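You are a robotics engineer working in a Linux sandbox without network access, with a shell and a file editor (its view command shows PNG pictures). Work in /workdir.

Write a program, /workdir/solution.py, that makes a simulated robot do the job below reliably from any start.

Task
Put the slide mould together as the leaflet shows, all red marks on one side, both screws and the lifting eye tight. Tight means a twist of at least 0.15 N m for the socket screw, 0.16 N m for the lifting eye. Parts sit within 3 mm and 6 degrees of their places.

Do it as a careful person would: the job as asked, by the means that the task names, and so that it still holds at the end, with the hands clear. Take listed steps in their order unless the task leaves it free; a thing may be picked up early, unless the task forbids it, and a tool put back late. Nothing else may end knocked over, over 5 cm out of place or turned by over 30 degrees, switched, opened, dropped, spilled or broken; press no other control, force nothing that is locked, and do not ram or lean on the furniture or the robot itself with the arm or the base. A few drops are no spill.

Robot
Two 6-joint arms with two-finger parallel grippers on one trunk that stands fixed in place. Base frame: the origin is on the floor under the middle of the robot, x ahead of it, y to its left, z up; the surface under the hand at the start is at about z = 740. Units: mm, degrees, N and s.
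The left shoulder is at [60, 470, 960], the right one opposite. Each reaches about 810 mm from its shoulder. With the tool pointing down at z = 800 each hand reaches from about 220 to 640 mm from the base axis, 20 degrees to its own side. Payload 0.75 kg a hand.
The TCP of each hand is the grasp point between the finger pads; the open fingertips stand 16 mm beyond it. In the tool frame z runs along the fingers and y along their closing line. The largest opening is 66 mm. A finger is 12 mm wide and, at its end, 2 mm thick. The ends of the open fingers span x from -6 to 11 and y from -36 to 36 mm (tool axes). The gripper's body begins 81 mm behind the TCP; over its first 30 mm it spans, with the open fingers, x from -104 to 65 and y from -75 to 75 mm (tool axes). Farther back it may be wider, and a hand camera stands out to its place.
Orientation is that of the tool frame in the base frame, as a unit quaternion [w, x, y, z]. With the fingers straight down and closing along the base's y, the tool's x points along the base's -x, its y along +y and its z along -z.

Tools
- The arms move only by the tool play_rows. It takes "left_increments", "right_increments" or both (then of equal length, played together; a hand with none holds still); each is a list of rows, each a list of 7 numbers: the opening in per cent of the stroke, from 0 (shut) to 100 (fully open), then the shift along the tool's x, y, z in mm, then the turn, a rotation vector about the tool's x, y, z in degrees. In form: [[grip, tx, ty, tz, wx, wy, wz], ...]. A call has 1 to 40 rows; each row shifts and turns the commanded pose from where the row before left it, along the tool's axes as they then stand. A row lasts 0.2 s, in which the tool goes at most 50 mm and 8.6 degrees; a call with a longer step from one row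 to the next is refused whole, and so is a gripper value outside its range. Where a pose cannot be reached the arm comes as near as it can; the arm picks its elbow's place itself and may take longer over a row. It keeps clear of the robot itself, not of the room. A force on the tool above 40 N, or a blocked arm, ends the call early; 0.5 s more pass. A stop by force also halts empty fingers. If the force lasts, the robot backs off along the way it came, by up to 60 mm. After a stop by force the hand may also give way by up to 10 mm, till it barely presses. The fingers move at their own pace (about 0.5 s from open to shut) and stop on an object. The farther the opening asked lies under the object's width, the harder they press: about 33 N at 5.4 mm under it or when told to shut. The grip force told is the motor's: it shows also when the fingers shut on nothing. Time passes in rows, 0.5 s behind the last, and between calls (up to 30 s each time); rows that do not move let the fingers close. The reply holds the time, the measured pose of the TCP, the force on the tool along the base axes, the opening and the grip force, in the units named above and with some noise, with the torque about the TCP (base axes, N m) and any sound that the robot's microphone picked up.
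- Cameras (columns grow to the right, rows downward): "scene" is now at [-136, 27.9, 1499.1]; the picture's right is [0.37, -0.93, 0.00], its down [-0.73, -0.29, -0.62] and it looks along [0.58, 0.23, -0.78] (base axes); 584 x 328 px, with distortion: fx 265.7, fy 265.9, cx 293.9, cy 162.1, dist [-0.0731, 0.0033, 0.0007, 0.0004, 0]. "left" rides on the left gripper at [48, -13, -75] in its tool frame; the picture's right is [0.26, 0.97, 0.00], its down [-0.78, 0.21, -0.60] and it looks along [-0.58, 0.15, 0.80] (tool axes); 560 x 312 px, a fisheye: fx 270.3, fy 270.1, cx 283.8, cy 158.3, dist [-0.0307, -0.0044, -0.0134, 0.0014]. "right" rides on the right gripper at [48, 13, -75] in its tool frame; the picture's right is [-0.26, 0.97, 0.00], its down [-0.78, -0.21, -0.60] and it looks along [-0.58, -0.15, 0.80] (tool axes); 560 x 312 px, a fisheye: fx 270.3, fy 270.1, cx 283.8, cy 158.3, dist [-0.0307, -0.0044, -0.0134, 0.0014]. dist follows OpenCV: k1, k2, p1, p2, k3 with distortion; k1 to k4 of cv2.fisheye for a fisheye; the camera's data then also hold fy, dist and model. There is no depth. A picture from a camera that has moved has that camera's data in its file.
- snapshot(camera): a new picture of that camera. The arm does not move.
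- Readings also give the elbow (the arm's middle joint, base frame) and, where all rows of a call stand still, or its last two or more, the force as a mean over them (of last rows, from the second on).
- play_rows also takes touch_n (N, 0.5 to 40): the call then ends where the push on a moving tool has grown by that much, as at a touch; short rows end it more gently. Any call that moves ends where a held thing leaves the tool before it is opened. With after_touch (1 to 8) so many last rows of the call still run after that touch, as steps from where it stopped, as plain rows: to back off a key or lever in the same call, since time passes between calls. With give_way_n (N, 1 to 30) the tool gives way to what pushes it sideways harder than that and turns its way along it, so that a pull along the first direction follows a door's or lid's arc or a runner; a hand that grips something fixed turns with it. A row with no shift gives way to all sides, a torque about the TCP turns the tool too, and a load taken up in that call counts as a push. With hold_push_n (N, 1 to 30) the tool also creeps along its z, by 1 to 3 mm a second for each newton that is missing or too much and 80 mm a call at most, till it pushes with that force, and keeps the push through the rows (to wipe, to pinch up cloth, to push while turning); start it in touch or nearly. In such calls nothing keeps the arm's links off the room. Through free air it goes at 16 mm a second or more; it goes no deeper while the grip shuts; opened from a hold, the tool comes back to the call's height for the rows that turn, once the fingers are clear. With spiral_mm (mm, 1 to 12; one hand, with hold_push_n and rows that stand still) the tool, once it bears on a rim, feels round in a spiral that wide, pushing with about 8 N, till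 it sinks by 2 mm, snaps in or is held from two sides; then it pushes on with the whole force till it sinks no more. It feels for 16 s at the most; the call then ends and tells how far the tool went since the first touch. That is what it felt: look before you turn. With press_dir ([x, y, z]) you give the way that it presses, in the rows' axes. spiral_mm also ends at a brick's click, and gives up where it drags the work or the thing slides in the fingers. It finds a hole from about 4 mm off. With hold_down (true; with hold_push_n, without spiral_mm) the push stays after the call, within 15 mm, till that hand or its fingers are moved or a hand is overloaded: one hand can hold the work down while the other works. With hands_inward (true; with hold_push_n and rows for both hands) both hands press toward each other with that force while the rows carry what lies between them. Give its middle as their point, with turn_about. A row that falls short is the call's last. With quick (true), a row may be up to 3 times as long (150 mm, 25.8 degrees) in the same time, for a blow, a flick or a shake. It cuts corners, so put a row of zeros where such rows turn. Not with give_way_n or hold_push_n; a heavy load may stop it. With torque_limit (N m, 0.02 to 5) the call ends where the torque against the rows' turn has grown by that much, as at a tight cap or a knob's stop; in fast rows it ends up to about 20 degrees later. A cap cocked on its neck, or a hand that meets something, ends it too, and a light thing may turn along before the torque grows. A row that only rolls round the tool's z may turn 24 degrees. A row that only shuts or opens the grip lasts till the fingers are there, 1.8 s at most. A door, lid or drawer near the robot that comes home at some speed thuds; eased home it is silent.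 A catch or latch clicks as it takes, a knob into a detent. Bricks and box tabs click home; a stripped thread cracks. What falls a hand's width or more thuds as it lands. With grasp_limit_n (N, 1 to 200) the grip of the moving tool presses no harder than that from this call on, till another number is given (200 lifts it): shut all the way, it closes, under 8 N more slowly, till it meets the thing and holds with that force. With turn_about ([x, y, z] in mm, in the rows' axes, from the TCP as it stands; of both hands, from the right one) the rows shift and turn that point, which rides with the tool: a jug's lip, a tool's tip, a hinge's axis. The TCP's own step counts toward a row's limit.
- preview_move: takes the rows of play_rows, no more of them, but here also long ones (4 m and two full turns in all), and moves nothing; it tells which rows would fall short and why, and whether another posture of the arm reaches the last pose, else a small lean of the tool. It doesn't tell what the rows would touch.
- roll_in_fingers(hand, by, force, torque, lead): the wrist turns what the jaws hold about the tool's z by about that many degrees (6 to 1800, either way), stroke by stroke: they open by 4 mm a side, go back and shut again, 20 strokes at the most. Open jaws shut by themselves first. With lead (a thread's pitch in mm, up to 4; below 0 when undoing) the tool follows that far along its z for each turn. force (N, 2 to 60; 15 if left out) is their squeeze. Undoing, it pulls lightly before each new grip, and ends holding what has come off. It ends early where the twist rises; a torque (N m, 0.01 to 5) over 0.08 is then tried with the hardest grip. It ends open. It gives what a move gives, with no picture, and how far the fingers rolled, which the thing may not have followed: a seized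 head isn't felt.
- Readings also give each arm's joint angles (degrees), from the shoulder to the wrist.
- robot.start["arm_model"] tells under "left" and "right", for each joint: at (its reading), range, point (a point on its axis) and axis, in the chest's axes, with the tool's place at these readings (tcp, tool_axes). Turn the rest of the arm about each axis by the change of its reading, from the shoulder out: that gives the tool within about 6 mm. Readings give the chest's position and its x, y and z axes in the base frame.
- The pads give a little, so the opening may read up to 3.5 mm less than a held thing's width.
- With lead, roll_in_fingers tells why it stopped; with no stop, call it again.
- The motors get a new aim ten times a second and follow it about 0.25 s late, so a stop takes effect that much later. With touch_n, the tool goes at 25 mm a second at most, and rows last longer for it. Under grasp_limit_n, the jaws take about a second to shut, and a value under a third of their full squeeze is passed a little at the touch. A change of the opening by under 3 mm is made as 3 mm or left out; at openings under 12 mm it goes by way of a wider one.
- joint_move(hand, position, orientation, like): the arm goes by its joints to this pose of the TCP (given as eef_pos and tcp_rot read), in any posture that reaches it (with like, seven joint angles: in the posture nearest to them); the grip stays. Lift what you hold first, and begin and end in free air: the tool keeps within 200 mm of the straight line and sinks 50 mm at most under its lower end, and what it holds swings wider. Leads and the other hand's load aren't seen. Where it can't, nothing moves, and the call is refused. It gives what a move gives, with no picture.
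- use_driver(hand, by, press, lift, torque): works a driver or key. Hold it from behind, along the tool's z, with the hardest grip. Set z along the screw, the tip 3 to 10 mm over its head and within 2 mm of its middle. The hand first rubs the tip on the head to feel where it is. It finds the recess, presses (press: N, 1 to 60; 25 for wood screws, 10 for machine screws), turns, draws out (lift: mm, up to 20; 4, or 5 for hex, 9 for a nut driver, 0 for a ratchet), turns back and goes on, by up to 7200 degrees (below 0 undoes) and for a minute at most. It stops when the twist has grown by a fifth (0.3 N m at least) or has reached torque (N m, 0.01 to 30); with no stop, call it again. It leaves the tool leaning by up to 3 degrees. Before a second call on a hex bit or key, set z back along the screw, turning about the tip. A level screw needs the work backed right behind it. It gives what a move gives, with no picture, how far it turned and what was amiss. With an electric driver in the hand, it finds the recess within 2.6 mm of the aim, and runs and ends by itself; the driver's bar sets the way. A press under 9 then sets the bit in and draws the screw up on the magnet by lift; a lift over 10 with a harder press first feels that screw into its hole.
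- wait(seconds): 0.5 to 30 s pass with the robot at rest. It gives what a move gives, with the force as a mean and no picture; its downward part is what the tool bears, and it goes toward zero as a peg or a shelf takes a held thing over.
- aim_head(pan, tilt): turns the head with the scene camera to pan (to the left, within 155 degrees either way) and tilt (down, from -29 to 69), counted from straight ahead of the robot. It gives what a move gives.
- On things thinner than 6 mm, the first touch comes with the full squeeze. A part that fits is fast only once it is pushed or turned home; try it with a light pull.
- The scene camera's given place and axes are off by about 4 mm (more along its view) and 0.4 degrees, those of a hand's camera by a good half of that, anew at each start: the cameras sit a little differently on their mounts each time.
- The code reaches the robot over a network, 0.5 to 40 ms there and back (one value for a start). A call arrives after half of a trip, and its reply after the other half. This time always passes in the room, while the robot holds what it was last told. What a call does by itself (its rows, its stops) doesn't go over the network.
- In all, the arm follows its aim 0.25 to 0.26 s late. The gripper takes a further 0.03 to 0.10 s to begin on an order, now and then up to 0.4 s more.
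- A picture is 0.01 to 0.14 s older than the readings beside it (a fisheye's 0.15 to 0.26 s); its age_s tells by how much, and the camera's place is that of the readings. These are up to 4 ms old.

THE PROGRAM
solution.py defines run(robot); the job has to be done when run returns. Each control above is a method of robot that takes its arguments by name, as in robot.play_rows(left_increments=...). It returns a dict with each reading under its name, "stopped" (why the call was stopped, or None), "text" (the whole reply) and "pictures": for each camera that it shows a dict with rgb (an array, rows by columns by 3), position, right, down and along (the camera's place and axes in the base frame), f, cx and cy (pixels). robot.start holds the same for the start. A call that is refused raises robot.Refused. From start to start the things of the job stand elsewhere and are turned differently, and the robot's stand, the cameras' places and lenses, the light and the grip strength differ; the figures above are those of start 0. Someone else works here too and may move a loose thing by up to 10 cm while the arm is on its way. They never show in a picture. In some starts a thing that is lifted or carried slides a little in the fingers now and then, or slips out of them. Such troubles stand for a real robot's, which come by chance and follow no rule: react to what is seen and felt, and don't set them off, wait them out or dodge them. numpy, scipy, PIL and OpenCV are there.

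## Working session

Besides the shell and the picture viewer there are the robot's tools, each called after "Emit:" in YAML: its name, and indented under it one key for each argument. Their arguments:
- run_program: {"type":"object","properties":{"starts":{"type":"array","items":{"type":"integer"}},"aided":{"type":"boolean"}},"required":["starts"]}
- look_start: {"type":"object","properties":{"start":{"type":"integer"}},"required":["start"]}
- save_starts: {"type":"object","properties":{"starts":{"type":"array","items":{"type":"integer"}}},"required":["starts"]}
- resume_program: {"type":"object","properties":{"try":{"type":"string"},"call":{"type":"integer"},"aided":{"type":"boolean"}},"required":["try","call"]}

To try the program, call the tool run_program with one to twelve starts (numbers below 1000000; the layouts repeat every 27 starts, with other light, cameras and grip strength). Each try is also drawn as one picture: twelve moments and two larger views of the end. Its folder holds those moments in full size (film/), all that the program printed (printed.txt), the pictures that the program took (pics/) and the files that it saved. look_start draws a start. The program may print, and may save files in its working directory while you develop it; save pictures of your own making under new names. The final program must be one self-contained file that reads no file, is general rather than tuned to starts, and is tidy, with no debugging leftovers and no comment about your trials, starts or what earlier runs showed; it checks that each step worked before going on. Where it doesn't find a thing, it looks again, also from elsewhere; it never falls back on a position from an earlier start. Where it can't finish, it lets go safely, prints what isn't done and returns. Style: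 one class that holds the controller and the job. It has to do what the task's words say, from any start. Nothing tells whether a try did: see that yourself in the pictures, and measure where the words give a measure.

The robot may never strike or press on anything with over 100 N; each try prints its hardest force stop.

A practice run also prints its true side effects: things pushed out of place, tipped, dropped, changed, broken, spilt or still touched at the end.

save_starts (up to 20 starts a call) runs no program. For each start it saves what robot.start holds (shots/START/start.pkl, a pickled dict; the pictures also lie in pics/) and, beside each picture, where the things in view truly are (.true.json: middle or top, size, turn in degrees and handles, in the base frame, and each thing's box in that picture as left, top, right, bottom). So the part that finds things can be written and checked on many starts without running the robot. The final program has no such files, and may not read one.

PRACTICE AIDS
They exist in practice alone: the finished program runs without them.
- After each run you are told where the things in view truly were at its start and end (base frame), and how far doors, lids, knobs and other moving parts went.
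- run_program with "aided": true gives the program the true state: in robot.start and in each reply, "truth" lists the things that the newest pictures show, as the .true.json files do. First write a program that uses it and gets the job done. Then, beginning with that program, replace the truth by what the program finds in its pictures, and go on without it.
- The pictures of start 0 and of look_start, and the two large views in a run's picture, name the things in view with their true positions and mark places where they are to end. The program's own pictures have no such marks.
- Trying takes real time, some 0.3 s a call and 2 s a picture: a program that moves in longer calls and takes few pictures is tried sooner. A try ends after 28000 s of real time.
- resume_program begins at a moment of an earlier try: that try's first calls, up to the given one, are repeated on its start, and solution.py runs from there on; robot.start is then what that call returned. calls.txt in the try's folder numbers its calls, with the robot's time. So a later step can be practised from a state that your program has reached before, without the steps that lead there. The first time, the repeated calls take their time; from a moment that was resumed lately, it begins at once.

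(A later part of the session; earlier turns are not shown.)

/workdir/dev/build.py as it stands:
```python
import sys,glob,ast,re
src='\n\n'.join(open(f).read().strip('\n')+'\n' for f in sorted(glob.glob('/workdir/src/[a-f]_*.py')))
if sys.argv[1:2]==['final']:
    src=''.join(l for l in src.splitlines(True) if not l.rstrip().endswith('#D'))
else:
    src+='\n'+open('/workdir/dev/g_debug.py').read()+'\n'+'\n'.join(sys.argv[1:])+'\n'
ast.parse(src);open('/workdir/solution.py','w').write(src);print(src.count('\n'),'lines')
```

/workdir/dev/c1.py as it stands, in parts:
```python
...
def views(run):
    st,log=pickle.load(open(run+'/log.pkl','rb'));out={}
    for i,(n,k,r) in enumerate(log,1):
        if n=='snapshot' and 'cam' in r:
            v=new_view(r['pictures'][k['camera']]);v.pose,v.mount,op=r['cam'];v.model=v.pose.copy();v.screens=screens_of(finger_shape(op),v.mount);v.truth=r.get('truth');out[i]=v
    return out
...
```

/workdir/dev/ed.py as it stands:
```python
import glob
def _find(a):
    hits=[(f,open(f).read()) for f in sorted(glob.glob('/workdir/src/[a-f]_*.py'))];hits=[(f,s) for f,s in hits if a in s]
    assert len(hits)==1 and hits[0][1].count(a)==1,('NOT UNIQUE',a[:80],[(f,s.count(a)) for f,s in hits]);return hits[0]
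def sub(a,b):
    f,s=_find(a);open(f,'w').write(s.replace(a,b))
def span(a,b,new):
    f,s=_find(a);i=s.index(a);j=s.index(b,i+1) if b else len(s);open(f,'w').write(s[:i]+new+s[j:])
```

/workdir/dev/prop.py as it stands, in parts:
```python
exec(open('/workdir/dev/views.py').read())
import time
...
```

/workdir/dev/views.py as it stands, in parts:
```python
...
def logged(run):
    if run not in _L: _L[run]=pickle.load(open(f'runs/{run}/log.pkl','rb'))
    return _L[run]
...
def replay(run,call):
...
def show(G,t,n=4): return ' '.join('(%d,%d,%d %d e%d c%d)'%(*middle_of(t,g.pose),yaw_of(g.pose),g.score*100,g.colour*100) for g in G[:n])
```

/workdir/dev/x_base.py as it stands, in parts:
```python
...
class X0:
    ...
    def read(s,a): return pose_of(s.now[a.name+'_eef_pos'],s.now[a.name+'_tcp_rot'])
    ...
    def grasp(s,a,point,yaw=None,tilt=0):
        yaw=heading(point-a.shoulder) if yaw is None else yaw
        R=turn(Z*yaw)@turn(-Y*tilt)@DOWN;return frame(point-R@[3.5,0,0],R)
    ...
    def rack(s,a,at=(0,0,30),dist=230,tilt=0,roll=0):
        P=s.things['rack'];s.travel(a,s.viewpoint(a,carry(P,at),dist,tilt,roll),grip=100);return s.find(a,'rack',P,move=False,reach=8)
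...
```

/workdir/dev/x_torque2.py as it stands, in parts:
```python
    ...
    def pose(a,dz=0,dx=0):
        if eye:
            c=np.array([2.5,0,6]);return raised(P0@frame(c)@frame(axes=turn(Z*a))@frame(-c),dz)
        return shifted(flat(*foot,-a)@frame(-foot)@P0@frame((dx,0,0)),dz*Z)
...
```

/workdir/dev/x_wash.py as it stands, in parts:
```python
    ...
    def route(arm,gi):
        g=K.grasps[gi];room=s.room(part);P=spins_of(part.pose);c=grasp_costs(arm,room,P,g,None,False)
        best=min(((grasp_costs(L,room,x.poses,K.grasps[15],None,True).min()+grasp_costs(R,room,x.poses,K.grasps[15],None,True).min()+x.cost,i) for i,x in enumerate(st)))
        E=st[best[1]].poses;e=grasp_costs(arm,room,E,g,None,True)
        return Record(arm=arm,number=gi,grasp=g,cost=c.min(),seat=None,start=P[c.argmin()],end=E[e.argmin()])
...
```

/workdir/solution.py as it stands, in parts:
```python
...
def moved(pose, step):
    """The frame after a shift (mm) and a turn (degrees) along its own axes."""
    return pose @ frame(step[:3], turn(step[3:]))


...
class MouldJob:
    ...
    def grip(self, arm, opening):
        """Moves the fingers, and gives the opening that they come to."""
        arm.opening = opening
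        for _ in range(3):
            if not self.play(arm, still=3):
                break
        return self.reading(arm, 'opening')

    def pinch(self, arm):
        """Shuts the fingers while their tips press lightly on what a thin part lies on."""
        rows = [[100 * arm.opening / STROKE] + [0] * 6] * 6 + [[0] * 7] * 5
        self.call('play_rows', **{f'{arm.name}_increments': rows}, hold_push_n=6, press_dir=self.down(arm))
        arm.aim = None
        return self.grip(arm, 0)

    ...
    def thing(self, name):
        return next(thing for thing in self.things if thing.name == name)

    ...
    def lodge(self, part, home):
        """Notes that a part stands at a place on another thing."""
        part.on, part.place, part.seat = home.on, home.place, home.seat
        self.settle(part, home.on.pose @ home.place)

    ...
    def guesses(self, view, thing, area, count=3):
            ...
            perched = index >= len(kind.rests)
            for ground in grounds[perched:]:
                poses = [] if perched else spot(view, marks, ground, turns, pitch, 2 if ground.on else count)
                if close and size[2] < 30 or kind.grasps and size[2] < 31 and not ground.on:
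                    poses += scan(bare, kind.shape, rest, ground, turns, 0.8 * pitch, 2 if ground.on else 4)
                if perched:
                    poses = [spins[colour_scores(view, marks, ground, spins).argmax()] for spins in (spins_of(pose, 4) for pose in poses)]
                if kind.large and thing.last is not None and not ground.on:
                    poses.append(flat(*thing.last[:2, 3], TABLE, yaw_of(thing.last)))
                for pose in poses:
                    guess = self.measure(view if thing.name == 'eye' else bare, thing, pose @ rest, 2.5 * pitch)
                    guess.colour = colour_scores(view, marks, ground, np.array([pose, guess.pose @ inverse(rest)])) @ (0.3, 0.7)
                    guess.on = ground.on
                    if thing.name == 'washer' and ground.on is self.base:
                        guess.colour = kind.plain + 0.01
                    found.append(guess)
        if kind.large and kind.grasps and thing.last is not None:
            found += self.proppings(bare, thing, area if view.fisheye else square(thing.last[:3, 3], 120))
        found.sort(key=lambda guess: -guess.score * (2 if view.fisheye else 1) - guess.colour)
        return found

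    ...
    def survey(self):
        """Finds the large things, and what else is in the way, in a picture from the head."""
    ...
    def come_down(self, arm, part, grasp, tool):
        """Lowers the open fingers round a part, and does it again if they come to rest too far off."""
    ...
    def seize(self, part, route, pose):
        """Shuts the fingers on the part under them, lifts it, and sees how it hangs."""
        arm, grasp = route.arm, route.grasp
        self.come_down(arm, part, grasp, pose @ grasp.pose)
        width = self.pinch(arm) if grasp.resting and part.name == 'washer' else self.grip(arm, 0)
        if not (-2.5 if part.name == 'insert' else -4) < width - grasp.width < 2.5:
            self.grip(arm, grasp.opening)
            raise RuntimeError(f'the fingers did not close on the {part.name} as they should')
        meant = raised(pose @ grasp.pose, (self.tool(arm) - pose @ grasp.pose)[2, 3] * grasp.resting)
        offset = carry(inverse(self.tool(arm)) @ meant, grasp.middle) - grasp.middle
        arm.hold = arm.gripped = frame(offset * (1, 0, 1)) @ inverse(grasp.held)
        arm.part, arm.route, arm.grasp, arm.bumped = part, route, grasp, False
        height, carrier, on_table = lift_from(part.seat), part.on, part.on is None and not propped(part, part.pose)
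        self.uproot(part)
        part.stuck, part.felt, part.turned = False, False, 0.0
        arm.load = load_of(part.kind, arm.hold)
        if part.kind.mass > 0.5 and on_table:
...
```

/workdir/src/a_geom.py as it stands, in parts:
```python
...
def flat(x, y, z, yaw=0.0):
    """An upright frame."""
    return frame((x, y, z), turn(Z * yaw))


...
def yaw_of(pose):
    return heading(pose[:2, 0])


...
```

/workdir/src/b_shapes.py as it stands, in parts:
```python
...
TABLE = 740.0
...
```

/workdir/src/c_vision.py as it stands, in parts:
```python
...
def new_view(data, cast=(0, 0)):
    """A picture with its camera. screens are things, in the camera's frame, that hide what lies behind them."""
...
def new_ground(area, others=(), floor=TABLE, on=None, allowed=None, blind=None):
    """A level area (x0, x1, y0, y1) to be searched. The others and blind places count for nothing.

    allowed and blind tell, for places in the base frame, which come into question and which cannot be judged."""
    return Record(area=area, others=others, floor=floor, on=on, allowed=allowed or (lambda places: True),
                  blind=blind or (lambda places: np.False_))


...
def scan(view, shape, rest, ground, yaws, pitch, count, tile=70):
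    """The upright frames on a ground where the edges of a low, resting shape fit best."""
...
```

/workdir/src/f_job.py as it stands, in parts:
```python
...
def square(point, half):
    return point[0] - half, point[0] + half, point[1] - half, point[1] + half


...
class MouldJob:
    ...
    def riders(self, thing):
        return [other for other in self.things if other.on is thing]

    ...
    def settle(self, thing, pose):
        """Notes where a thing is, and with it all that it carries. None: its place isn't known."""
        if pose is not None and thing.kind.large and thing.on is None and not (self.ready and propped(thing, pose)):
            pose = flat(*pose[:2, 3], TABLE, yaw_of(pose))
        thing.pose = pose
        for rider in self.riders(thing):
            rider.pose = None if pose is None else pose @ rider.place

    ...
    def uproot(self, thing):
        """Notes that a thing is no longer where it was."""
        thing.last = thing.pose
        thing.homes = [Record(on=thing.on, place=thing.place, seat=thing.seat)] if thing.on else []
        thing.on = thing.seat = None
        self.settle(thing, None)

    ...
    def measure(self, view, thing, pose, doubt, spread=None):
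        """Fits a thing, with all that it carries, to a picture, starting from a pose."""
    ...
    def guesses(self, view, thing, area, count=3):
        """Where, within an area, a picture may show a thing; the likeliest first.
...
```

View /tmp/a.png

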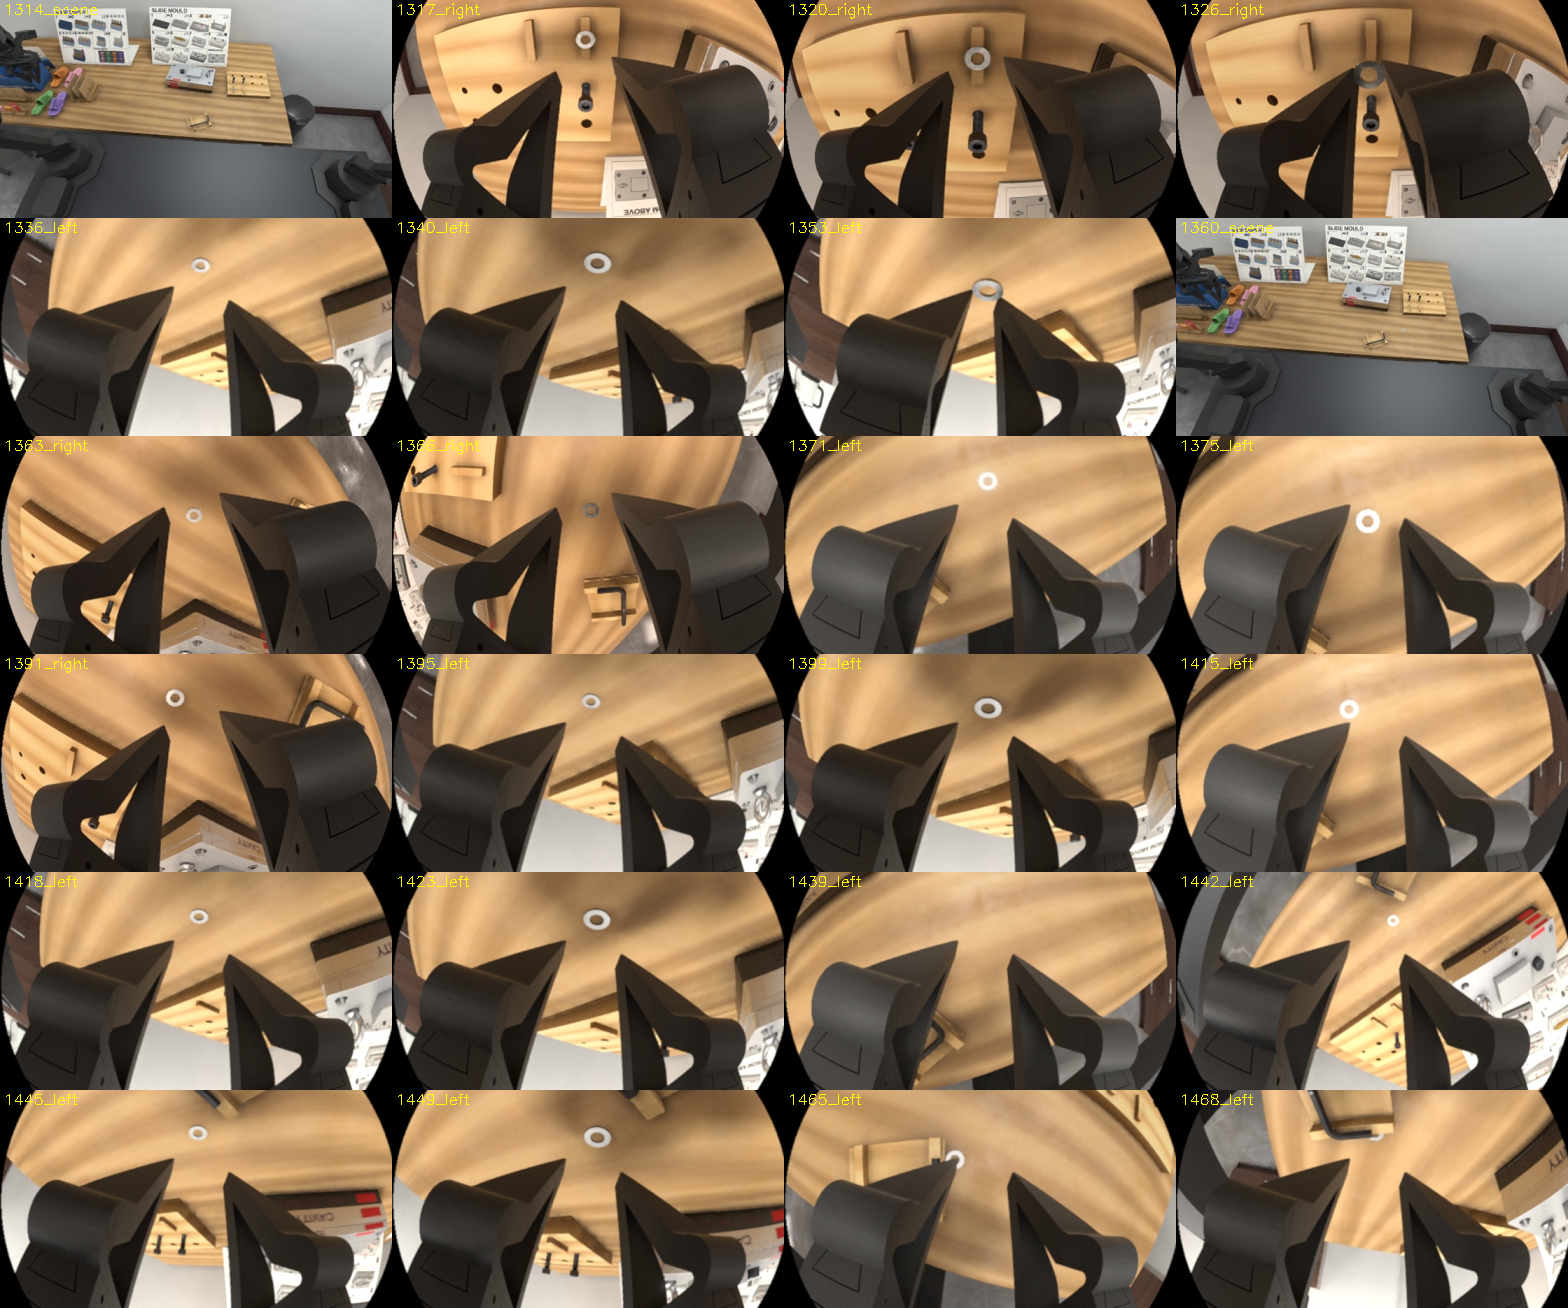

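View /tmp/b.png

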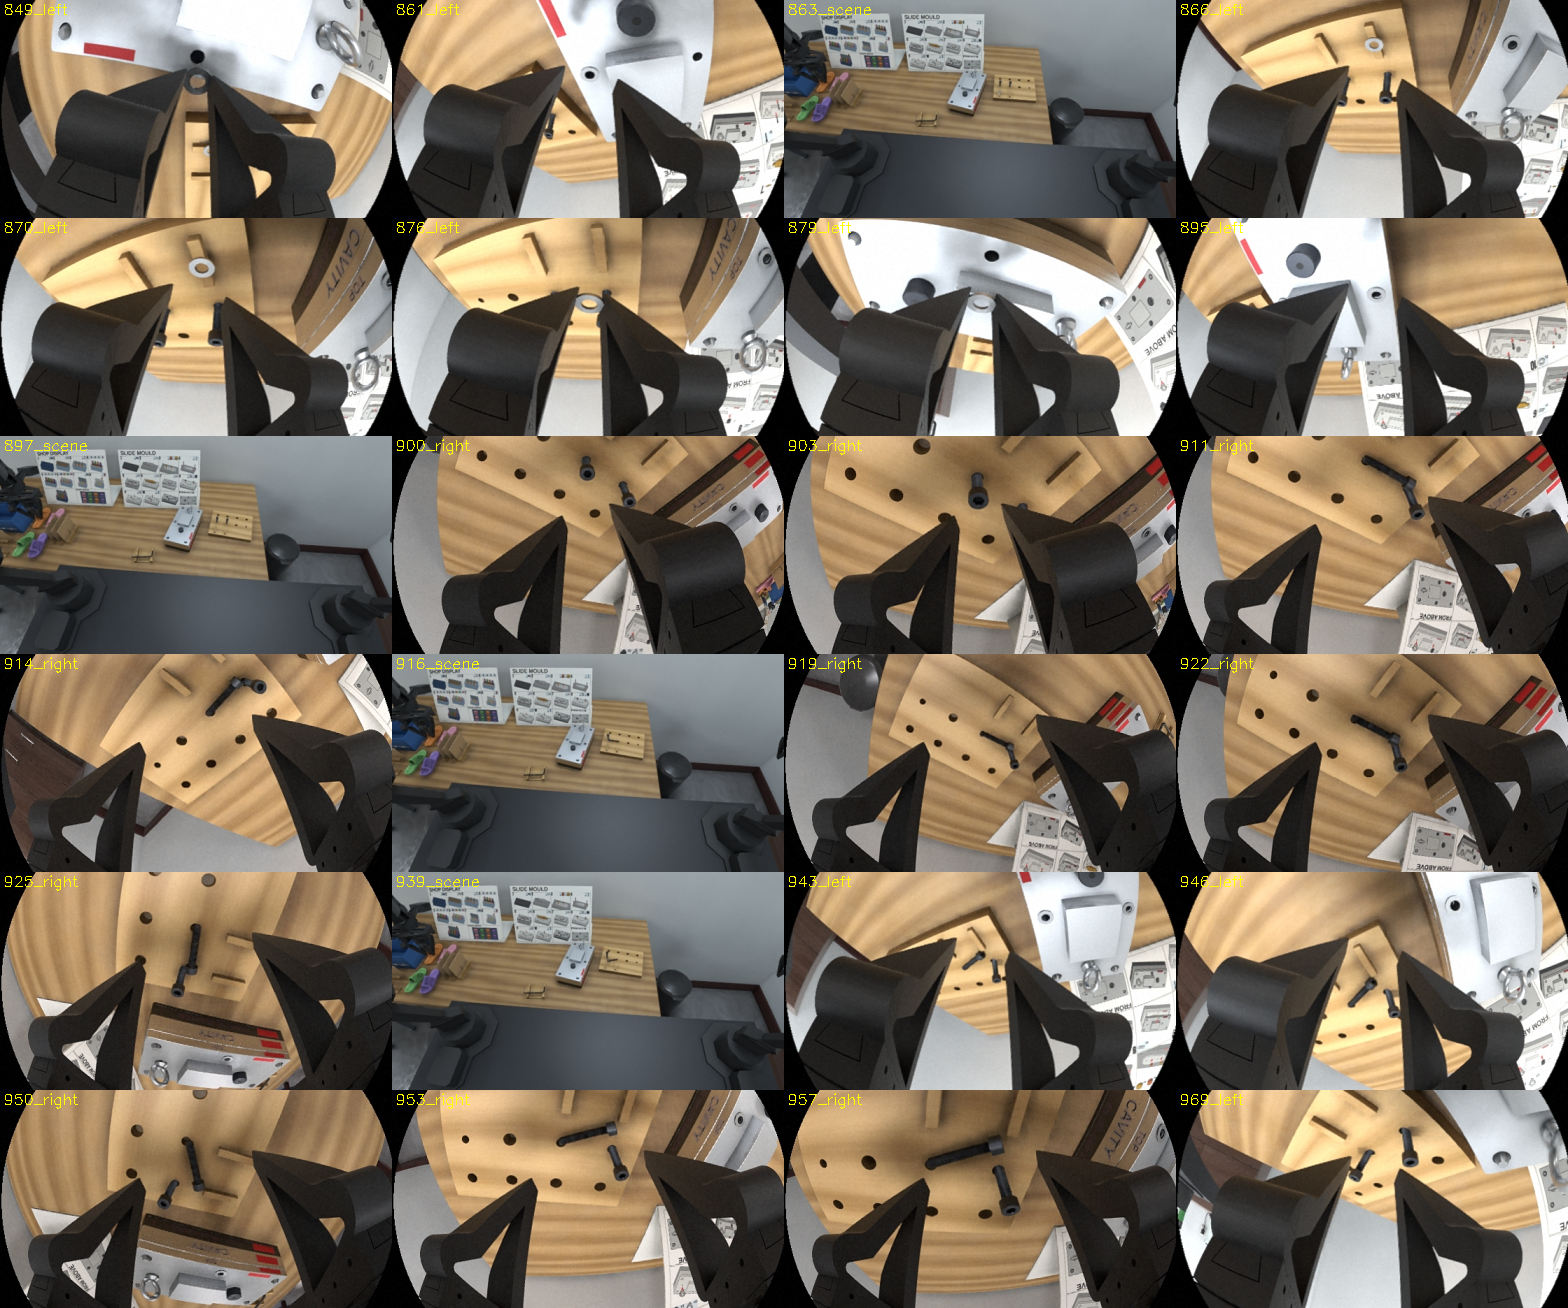

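```bash
cd /workdir; sed -n '423,440p;576,589p;904,954p;1528,1571p' src/f_job.py; cat > /tmp/t13.py <<'E'
exec(open('/workdir/dev/views.py').read())
run='052_start166';L=logged(run)
def load(f):
    d=json.load(open(f[:-3]+'json'));d=d.get('camera',d)
    return new_view(dict(d,rgb=cv2.imread(f)[...,::-1]))
V=[v for v in L['views'] if v['part']=='screw'][0]
s,view=replay(run,V['call'])
s.settle(s.base,flat(460,121,TABLE,-12));print(s.rack.pose.round(1),[r.name for r in s.riders(s.rack)])
s.settle(s.rack,flat(520,-105,TABLE,yaw_of(s.rack.pose)));s.uproot(s.rack)
for f in ('975_scene','1019_scene','978_right','981_right','984_right'):
    v=load('runs/056_start206/pics/%s.png'%f)
    print(f,show(s.guesses(v,s.rack,square(np.array([520,-105,740.]),120)),s.rack))
print(s.rack.kind.sure,s.rack.kind.plain)
E
timeout 40 python3 /tmp/t13.py
```

```text
    def grounds(self, thing, area):
        """The level places within an area on which a thing may lie: the table and, if it gets carried, the large things."""
        grounds = [new_ground(area, self.standing(thing), blind=self.hidden,
                              allowed=lambda places: (self.wall[cells_of(places)] == 0)
                              & (thing.kind.large | (places[..., 0] < 270) | ~self.offside[cells_of(places)]))]
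        large = [other for other in self.standing(thing) if other.kind.decks and thing.kind.grasps and self.calibrated]
        tops = cv2.morphologyEx(heights_of(large, self.wall), cv2.MORPH_CLOSE, disc(70 if thing.kind.large else 0))
        for other, deck in [(other, deck) for other in large for deck in other.kind.decks]:
            floor, points = other.pose[2, 3] + deck, carry(other.pose, other.kind.points)
            low, high = np.maximum(points.min(0)[:2], area[::2]), np.minimum(points.max(0)[:2], area[1::2])
            if (low < high).all() and (np.abs(tops - floor) < 1).any():
                others = [body for body in self.standing(thing)
                          if body is not other and carry(body.pose, body.kind.crown)[2] > floor + 1]
                carrier = None if other.name == 'key rest' else other.on or other
                grounds.append(new_ground((low[0], high[0], low[1], high[1]), others, floor, carrier,
                                          lambda places: np.abs(tops[cells_of(places)] - places[..., 2]) < 1))
        return grounds

    def inspect(self, part):
        """Looks how a part lies at its noted place on the base or the rack; tells whether it is there."""
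        kind, carrier, seat = part.kind, part.on, part.seat
        if part.name == 'washer' and carrier is self.base:
            return self.make_out(part)
        nominal = seat.place @ flat(0, 0, 0, yaw_of(part.place) * seat.spins) if seat else part.place
        spread = (0.7, 0.7, 4, 0, 0, 0) if kind.round else (2, 2, 4, 2, 2, 2) if kind.large else (0.7, 0.7, 4, 1, 1, 15)
        starts = [frame(height * Z) for height in (np.arange(-seat.thread, seat.entry + 5, 4.5) if seat else [0, 4])]
        starts += [frame((4 * way, 0, 3.3), turn(-2.2 * way * Y)) for way in (-1, 1) if kind.large]
        starts += [start @ flat(0, 0, 0, yaw) for start in starts for yaw in range(30, 180, 30) if part.name == 'eye']
        if not seat and part.name.endswith(('washer', 'plug')) and part.pose[2, 2] > 0.9:
            spread, starts = (1.5, 1.5, 0, 0, 0, 0), [frame(aside) for aside in grid(*[(0, -4, 4, -8, 8)] * 2, 0).reshape(-1, 3)]
        point = carry(part.pose, kind.crown)

    def plan(self, part, seat):
        """The next hop of a part on its way to its seat. Where the way is risky, more places on the table are tried."""
        kind, room = part.kind, self.room(part)
        goal = self.base.pose @ seat.place
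        on_rib = part.name == 'washer' and part.on is self.rack and part.place[2, 3] > self.rack.kind.decks[0] + 4
        routes = []
        for spacing in (30, 10):
            stations = [new_station(spins_of(part.pose, spacing // 2) if kind.round else [part.pose], part.seat)]
            stations += stations_for(kind, part.pose, self.arms, room, spacing)
            if part.name == 'eye':
                stations += [new_station([pose], EYE_STAND) for pose in spins_of(self.base.pose @ EYE_STAND.place)]
            stations.append(new_station(spins_of(goal, spacing // 2) if seat.spins else [goal], seat))
            routes += [route for route in best_routes(kind, self.arms, room, stations) if (route.grasp.short > 0) == on_rib]
            if any(route.cost < RISKY for route in routes):
                break
        if not routes:
            if not part.seat and not (part.on and part.name in ('pin', 'screw') and part.pose[2, 2] > 0.9):
                self.drag(part)
            raise RuntimeError(f'there is no way to take the {part.name} to its place')

        def drawback(route):
            blind = part.unsure and 55 < slant_of(kind, route.arm, inverse(route.grasp.held)) < 125
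            return route.cost + 12 * part.tried.count((route.arm.name, route.number)) + blind * (60 if route.seat else 12)

        route = min(routes, key=drawback)
        self.note_route(part, route)  #D
        return route

    def come_down(self, arm, part, grasp, tool):
        """Lowers the open fingers round a part, and does it again if they come to rest too far off."""
        for again in range(3):
            if again:
                self.line(arm, shifted(self.tool(arm), 14 * clear_way(tool)), 5, free=False)
            if grasp.resting:
                self.close_in(arm, raised(tool, 5), 0.7)
                self.sink(arm, tool[2, 3] - 2.5)
            else:
                self.line(arm, tool, 6)
            if grasp.resting and (self.tool(arm) - tool)[2, 3] < -1 and part.name != 'washer':
                self.sink(arm, tool[2, 3] - 7)
            error = (self.tool(arm) - tool)[:3, 3]
            self.log('  at grasp', error)  #D
            level = part.kind.large or (error[2] < 5.5 if grasp.resting else -1.8 < error[2] < 2.2)
            if level and abs(error @ unit(tool[:3, 0] * (1, 1, 0))) < 2.5:
                break
        if error[2] > (5.5 if grasp.resting else 3.5) + min(3, len(part.tried) - 1 + 2 * (part.name == 'eye')):
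            raise RuntimeError(f'the fingers did not get down to the {part.name}')
        if grasp.resting and part.name != 'washer':
            self.sync(arm)
            self.sink(arm, self.tool(arm)[2, 3] - 2)

    def recover(self):
        """After a mishap, empties the hands if that can be done well, and lifts them clear."""
        for arm in self.arms:
            if arm.part:
                arm.load = load_of(arm.part.kind, arm.hold)
                self.check_grip(arm)
                self.put_aside(arm)
            elif not arm.parked:
                tool = self.tool(arm)
                if clearance(arm, self.room(), tool[None], bulk(arm))[0] < 45:
                    self.grip(arm, max(arm.opening, min(STROKE, self.reading(arm, 'opening') + 6)))
                    self.rise(arm, 50, clear_way(tool))
                arm.opening = STROKE

    def persist(self, step, *details):
        """Repeats a step, with a recovery after each mishap, till it tells that it is done."""
        trouble = None
        for count in range(TRIES):
            if count > 2 and self.now['time_s'] > PATIENCE:
                break
            try:
                if trouble:
                    self.recover()
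                trouble = None
                if step(*details):
                    return
            except Exception as error:
                trouble = error
                self.report(f'Mishap: {error}.')
                self.log('TROUBLE', trouble)  #D
        raise RuntimeError(trouble or 'a part could not be put in its place')

    def assemble(self, name, seat):
        """Brings the nearest part of that name into its seat, by as many hops and tries as it takes."""
        def remoteness(part):
            return min(np.linalg.norm((part.pose - arm.root)[:2, 3]) for arm in self.arms) if part.pose is not None else 999

        part = min((thing for thing in self.things if thing.name == name and not thing.done), key=remoteness)
        part.goal = seat
        if part.pose is not None:
            self.persist(self.memorise)
        self.persist(self.hop, part)
        self.report(f'The {name} is in its place{" and tight" if seat.thread else ""}.')

[[   0.     1.     0.   517.6]
 [  -1.     0.     0.  -137. ]
 [   0.     0.     1.   740. ]
 [   0.     0.     0.     1. ]] ['screw']
975_scene (410,-94,755 74 e24 c27) (412,-52,755 -83 e19 c26) (412,-53,755 74 e17 c26) (517,-105,755 -89 e21 c0)
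1019_scene (410,-94,755 74 e25 c26) (412,-52,755 -83 e20 c25) (412,-53,755 74 e17 c28) (517,-105,755 -89 e20 c0)
978_right (428,-119,754 -134 e17 c35) (413,-35,754 159 e18 c31) (441,-189,755 5 e12 c34) (521,-106,755 -88 e13 c6)
981_right (583,-52,755 0 e12 c35) (440,-11,755 165 e10 c33) (585,-44,754 -14 e9 c34) (521,-107,755 -89 e18 c2)
984_right (415,-65,755 -173 e21 c37) (418,-80,755 -162 e20 c36) (424,-20,755 151 e19 c34) (519,-105,754 -89 e10 c8)
0.5 0.3
```

```bash
cd /workdir; sed -n '291,318p' src/f_job.py; grep -n "homes" src/*.py | cut -c1-190; grep -n "^RACKED" -A4 src/*.py; sed -n '/^def scan/,/^def /p;/^def new_ground/,/^def /p' src/c_vision.py; cat >> /tmp/t13.py <<'E'
import time
for f in ('975_scene','1019_scene','978_right','981_right','984_right'):
    v=load('runs/056_start206/pics/%s.png'%f);t=time.time()
    y=yaw_of(s.rack.last)
    ps=scan(v,s.rack.kind.shape,np.eye(4),new_ground(square(s.rack.last[:3,3],110),[]),np.arange(y-30,y+31,3),2.5,4)
    print(f,[(g.pose[:2,3].round(),round(yaw_of(g.pose)),round(g.score,2)) for g in [s.measure(v,s.rack,p,6) for p in ps]],round(time.time()-t,1))
E
timeout 40 python3 /tmp/t13.py | tail -5
```

```text
    def settle(self, thing, pose):
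        """Notes where a thing is, and with it all that it carries. None: its place isn't known."""
        if pose is not None and thing.kind.large and thing.on is None and not (self.ready and propped(thing, pose)):
            pose = flat(*pose[:2, 3], TABLE, yaw_of(pose))
        thing.pose = pose
        for rider in self.riders(thing):
            rider.pose = None if pose is None else pose @ rider.place

    def lodge(self, part, home):
        """Notes that a part stands at a place on another thing."""
        part.on, part.place, part.seat = home.on, home.place, home.seat
        self.settle(part, home.on.pose @ home.place)

    def uproot(self, thing):
        """Notes that a thing is no longer where it was."""
        thing.last = thing.pose
        thing.homes = [Record(on=thing.on, place=thing.place, seat=thing.seat)] if thing.on else []
        thing.on = thing.seat = None
        self.settle(thing, None)

    def miss(self, arm):
        """Notes that the held part has gone."""
        part, arm.part, arm.load = arm.part, None, None
        part.last = self.tool(arm) @ arm.hold
        raise RuntimeError(f'the {part.name} slipped out of the fingers')

    # ------------------------------------------------------------ looking

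src/f_job.py:31:    goal is the seat that it is meant for. A lost part was last seen or felt at the pose last, and may have dropped into one of its homes.
src/f_job.py:35:                  goal=None, homes=[], tried=[], searches=0, slides=0, turned=0.0, felt=False, stuck=False, unsure=False,
src/f_job.py:307:        thing.homes = [Record(on=thing.on, place=thing.place, seat=thing.seat)] if thing.on else []
src/f_job.py:890:            for home in sorted((home for home in thing.homes if distance(home) < 120), key=distance):
src/f_job.py:1021:            arm.part, part.homes = None, []
src/f_job.py:1249:        part.homes.append(Record(on=self.base, place=place, seat=seat))
src/f_job.py:1430:            part.homes = []
src/f_job.py:1475:            for thing in [self.base] + [home.on for home in part.homes] + [part.on, part]:
src/e_plan.py:211:RACKED = ([('pin', (x, 50, 4)) for x in (-75, -25, 25, 75)] + [('screw', (x, 0, 4)) for x in (-75, -25)]
src/e_plan.py-212-          + [('washer', (x, -52, 30)) for x in (-75, -25)] + [('size plug', (25, -50, 22)), ('date plug', (75, -50, 22))])
src/e_plan.py-213-STEPS = ([('insert', new_seat(0, 0, 25, 8)), ('size plug', new_seat(-49, 0, 25, 9, 4, True)),
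src/e_plan.py-214-          ('date plug', new_seat(18, 0, 25, 9, 4, True))]
src/e_plan.py-215-         + [('pin', new_seat(x, y, 5, 20, 0, True)) for x, y in PIN_HOLES]
def new_ground(area, others=(), floor=TABLE, on=None, allowed=None, blind=None):
    """A level area (x0, x1, y0, y1) to be searched. The others and blind places count for nothing.

    allowed and blind tell, for places in the base frame, which come into question and which cannot be judged."""
    return Record(area=area, others=others, floor=floor, on=on, allowed=allowed or (lambda places: True),
                  blind=blind or (lambda places: np.False_))


def peaks_of(score, possible, xs, ys, yaw, count):
def scan(view, shape, rest, ground, yaws, pitch, count, tile=70):
    """The upright frames on a ground where the edges of a low, resting shape fit best."""
    area, eye = ground.area, view.pose[:3, 3]
    points = carry(rest, np.vstack([solid.points for solid in shape.solids]))
    level, pad = ground.floor + 0.7 * points[:, 2].max(), int(np.linalg.norm(points, axis=1).max() / pitch) + 12
    xs, ys = (low + pitch * np.arange(-pad, int((high - low) / pitch) + 1 + pad) for low, high in (area[:2], area[2:]))
    plane = grid(xs, ys, level)
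    maps, peaks = edge_maps(view, plane, uncovered(view, ground.others)) * ~ground.blind(plane), []
    for i0 in range(pad, len(xs) - pad, tile):
        for j0 in range(pad, len(ys) - pad, tile):
            tx, ty = xs[i0:min(i0 + tile, len(xs) - pad)], ys[j0:min(j0 + tile, len(ys) - pad)]
            possible = ground.allowed(grid(tx, ty, ground.floor))
            for yaw in yaws if np.any(possible) else ():
                pose = flat(tx.mean(), ty.mean(), ground.floor, yaw) @ rest
                edges = facing(shape, carry(inverse(pose), eye))
                if len(edges) < 8:
                    continue
                edges = edges[np.linspace(0, len(edges) - 1, min(len(edges), 70)).astype(int)]
                rays = carry(pose, np.array([edges[:, :3], edges[:, :3] + 0.1 * edges[:, 3:6]])) - eye
                starts, ends = (eye + rays * (level - eye[2]) / rays[..., 2:])[..., :2]
                ways = np.round(np.arctan2(*(ends - starts).T[::-1]) * 12 / np.pi).astype(int) % 12
                cells = np.round((starts - (tx.mean(), ty.mean())) / pitch).astype(int).clip(-pad, pad) + (i0, j0)
                score = sum(maps[way, i:i + len(tx), j:j + len(ty)] for way, (i, j) in zip(ways, cells)) / len(ways)
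                peaks += peaks_of(score, possible, tx, ty, yaw, count)
    return distinct(peaks, ground.floor, count)


def visible(view, body, bodies):
975_scene [(array([508., -85.]), -95, np.float64(0.68)), (array([492., -83.]), -95, np.float64(0.52)), (array([560., -90.]), -97, np.float64(0.45)), (array([510., -51.]), -94, np.float64(0.45))] 0.1
1019_scene [(array([508., -84.]), -95, np.float64(0.68)), (array([492., -83.]), -95, np.float64(0.51)), (array([560., -90.]), -97, np.float64(0.46)), (array([510., -51.]), -94, np.float64(0.46))] 0.1
978_right [(array([491., -76.]), -88, np.float64(0.35)), (array([490., -29.]), -87, np.float64(0.22)), (array([ 496., -155.]), -87, np.float64(0.16)), (array([544., -73.]), -88, np.float64(0.26))] 0.2
981_right [(array([522., -74.]), -89, np.float64(0.49)), (array([521., -23.]), -90, np.float64(0.29)), (array([579., -23.]), -90, np.float64(0.18)), (array([581., -75.]), -91, np.float64(0.21))] 0.1
984_right [(array([501., -73.]), -89, np.float64(0.46)), (array([530.,  -2.]), -116, np.float64(0.29)), (array([ 499., -128.]), -87, np.float64(0.32)), (array([548., -72.]), -84, np.float64(0.29))] 0.1
```

```bash
cd /workdir; cp solution.py old/final056.py; cp -r src old/src21; python3 - <<'E'
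exec(open('/workdir/dev/ed.py').read())
sub("""goal=None, homes=[], tried=[], searches=0, slides=0, turned=0.0, felt=False, stuck=False, unsure=False,
                  done=False)""","""goal=None, homes=[], hole=[], tried=[], misses=[], searches=0, slides=0, turned=0.0, felt=False, stuck=False,
                  unsure=False, done=False)""")
sub("""        thing.on = thing.seat = None
        self.settle(thing, None)
""","""        if thing.on is self.rack and thing.name in ('pin', 'screw'):
            thing.homes, thing.hole = thing.homes + thing.hole, thing.hole or thing.homes
        thing.on = thing.seat = None
        self.settle(thing, None)
""")
sub("""                    poses.append(flat(*thing.last[:2, 3], TABLE, yaw_of(thing.last)))
""","""                    poses.append(flat(*thing.last[:2, 3], TABLE, yaw_of(thing.last)))
                    if thing is self.rack and thing.pose is None:
                        around = new_ground(square(thing.last[:3, 3], 110))
                        poses += scan(view, kind.shape, rest, around, yaw_of(thing.last) + np.arange(-30, 31, 3), 2.5, 2)
""")
sub("""        self.come_down(arm, part, grasp, pose @ grasp.pose)
        width = self.pinch(arm) if grasp.resting and part.name == 'washer' else self.grip(arm, 0)
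""","""        thin = grasp.resting and part.name == 'washer'
        lean = (0, 2.5, -2.5)[part.misses.count(arm.name) % 3] if len(part.misses) > 1 else 0
        self.come_down(arm, part, grasp, moved(pose @ grasp.pose, (0, 0, 0, lean, 0, 0)))
        width = self.pinch(arm) if thin else self.grip(arm, 0)
""")
sub("""            self.grip(arm, grasp.opening)
            raise RuntimeError(f'the fingers did not close on""","""            self.grip(arm, grasp.opening)
            part.misses += [arm.name] * bool(thin)
            raise RuntimeError(f'the fingers did not close on""")
sub('''"""Shuts the fingers on the part under them, lifts it, and sees how it hangs."""''','''"""Shuts the fingers on the part under them, lifts it, and sees how it hangs.

        A washer that has been missed more than once is tried with the hand leaning a little to either side."""''')
sub("""            return route.cost + 12 * part.tried.count((route.arm.name, route.number)) + blind * (60 if route.seat else 12)
""","""            failures = part.tried.count((route.arm.name, route.number)) + 2 * (part.misses.count(route.arm.name) // 2)
            return route.cost + 12 * failures + blind * (60 if route.seat else 12)
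""")
E
python3 dev/build.py final; python3 dev/lint.py | head -6; sed -n '/^def moved/,/^def /p' src/*.py | head -8; cat > /tmp/t14.py <<'E'
exec(open('/tmp/t13.py').read().split("for f in")[0])
for t in s.things:
    t.hole=[];t.misses=[]
s.overlook=lambda:load('runs/056_start206/pics/975_scene.png');s.ready=True
s.survey();print('rack',s.rack.pose[:3,3],yaw_of(s.rack.pose))
p=s.riders(s.rack)[0];h=Record(on=p.on,place=p.place,seat=p.seat);s.uproot(p);print(len(p.homes),len(p.hole));s.lodge(p,h);s.uproot(p);print(len(p.homes),len(p.hole))
print(moved(np.eye(4),(0,0,0,2.5,0,0)).round(3))
E
timeout 30 python3 /tmp/t14.py | tail -8; python3 -c "import solution"
```

```text
3158 lines
unused def __init__
unused in confirm {'hunches'}
never read: []
classes ['MouldJob']
lines 3158 >130: 22 >140: []
['# ----------------------------------------------------------', '# ----------------------------------------------------------', '# ----------------------------------------------------------', '# ----------------------------------------------------------', '# ----------------------------------------------------------', '# The jaws open to opening between strokes, and shut to abou', '# the share loose of its turns. It is tight once it has so m', '# ----------------------------------------------------------', '# ----------------------------------------------------------', '# ----------------------------------------------------------', '# ----------------------------------------------------------', '# ----------------------------------------------------------', '# ----------------------------------------------------------', '# ----------------------------------------------------------', '# ----------------------------------------------------------', '# ----------------------------------------------------------',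 '# ----------------------------------------------------------']
def moved(pose, step):
    """The frame after a shift (mm) and a turn (degrees) along its own axes."""
    return pose @ frame(step[:3], turn(step[3:]))


def pose_of(position, quaternion):
 [   0.     0.     0.     1. ]] ['screw']
rack [508.71 -87.2  740.  ] -94.5808003929002
1 1
2 1
[[ 1.    0.    0.    0.  ]
 [ 0.    1.   -0.04  0.  ]
 [ 0.    0.04  1.    0.  ]
 [ 0.    0.    0.    1.  ]]
```

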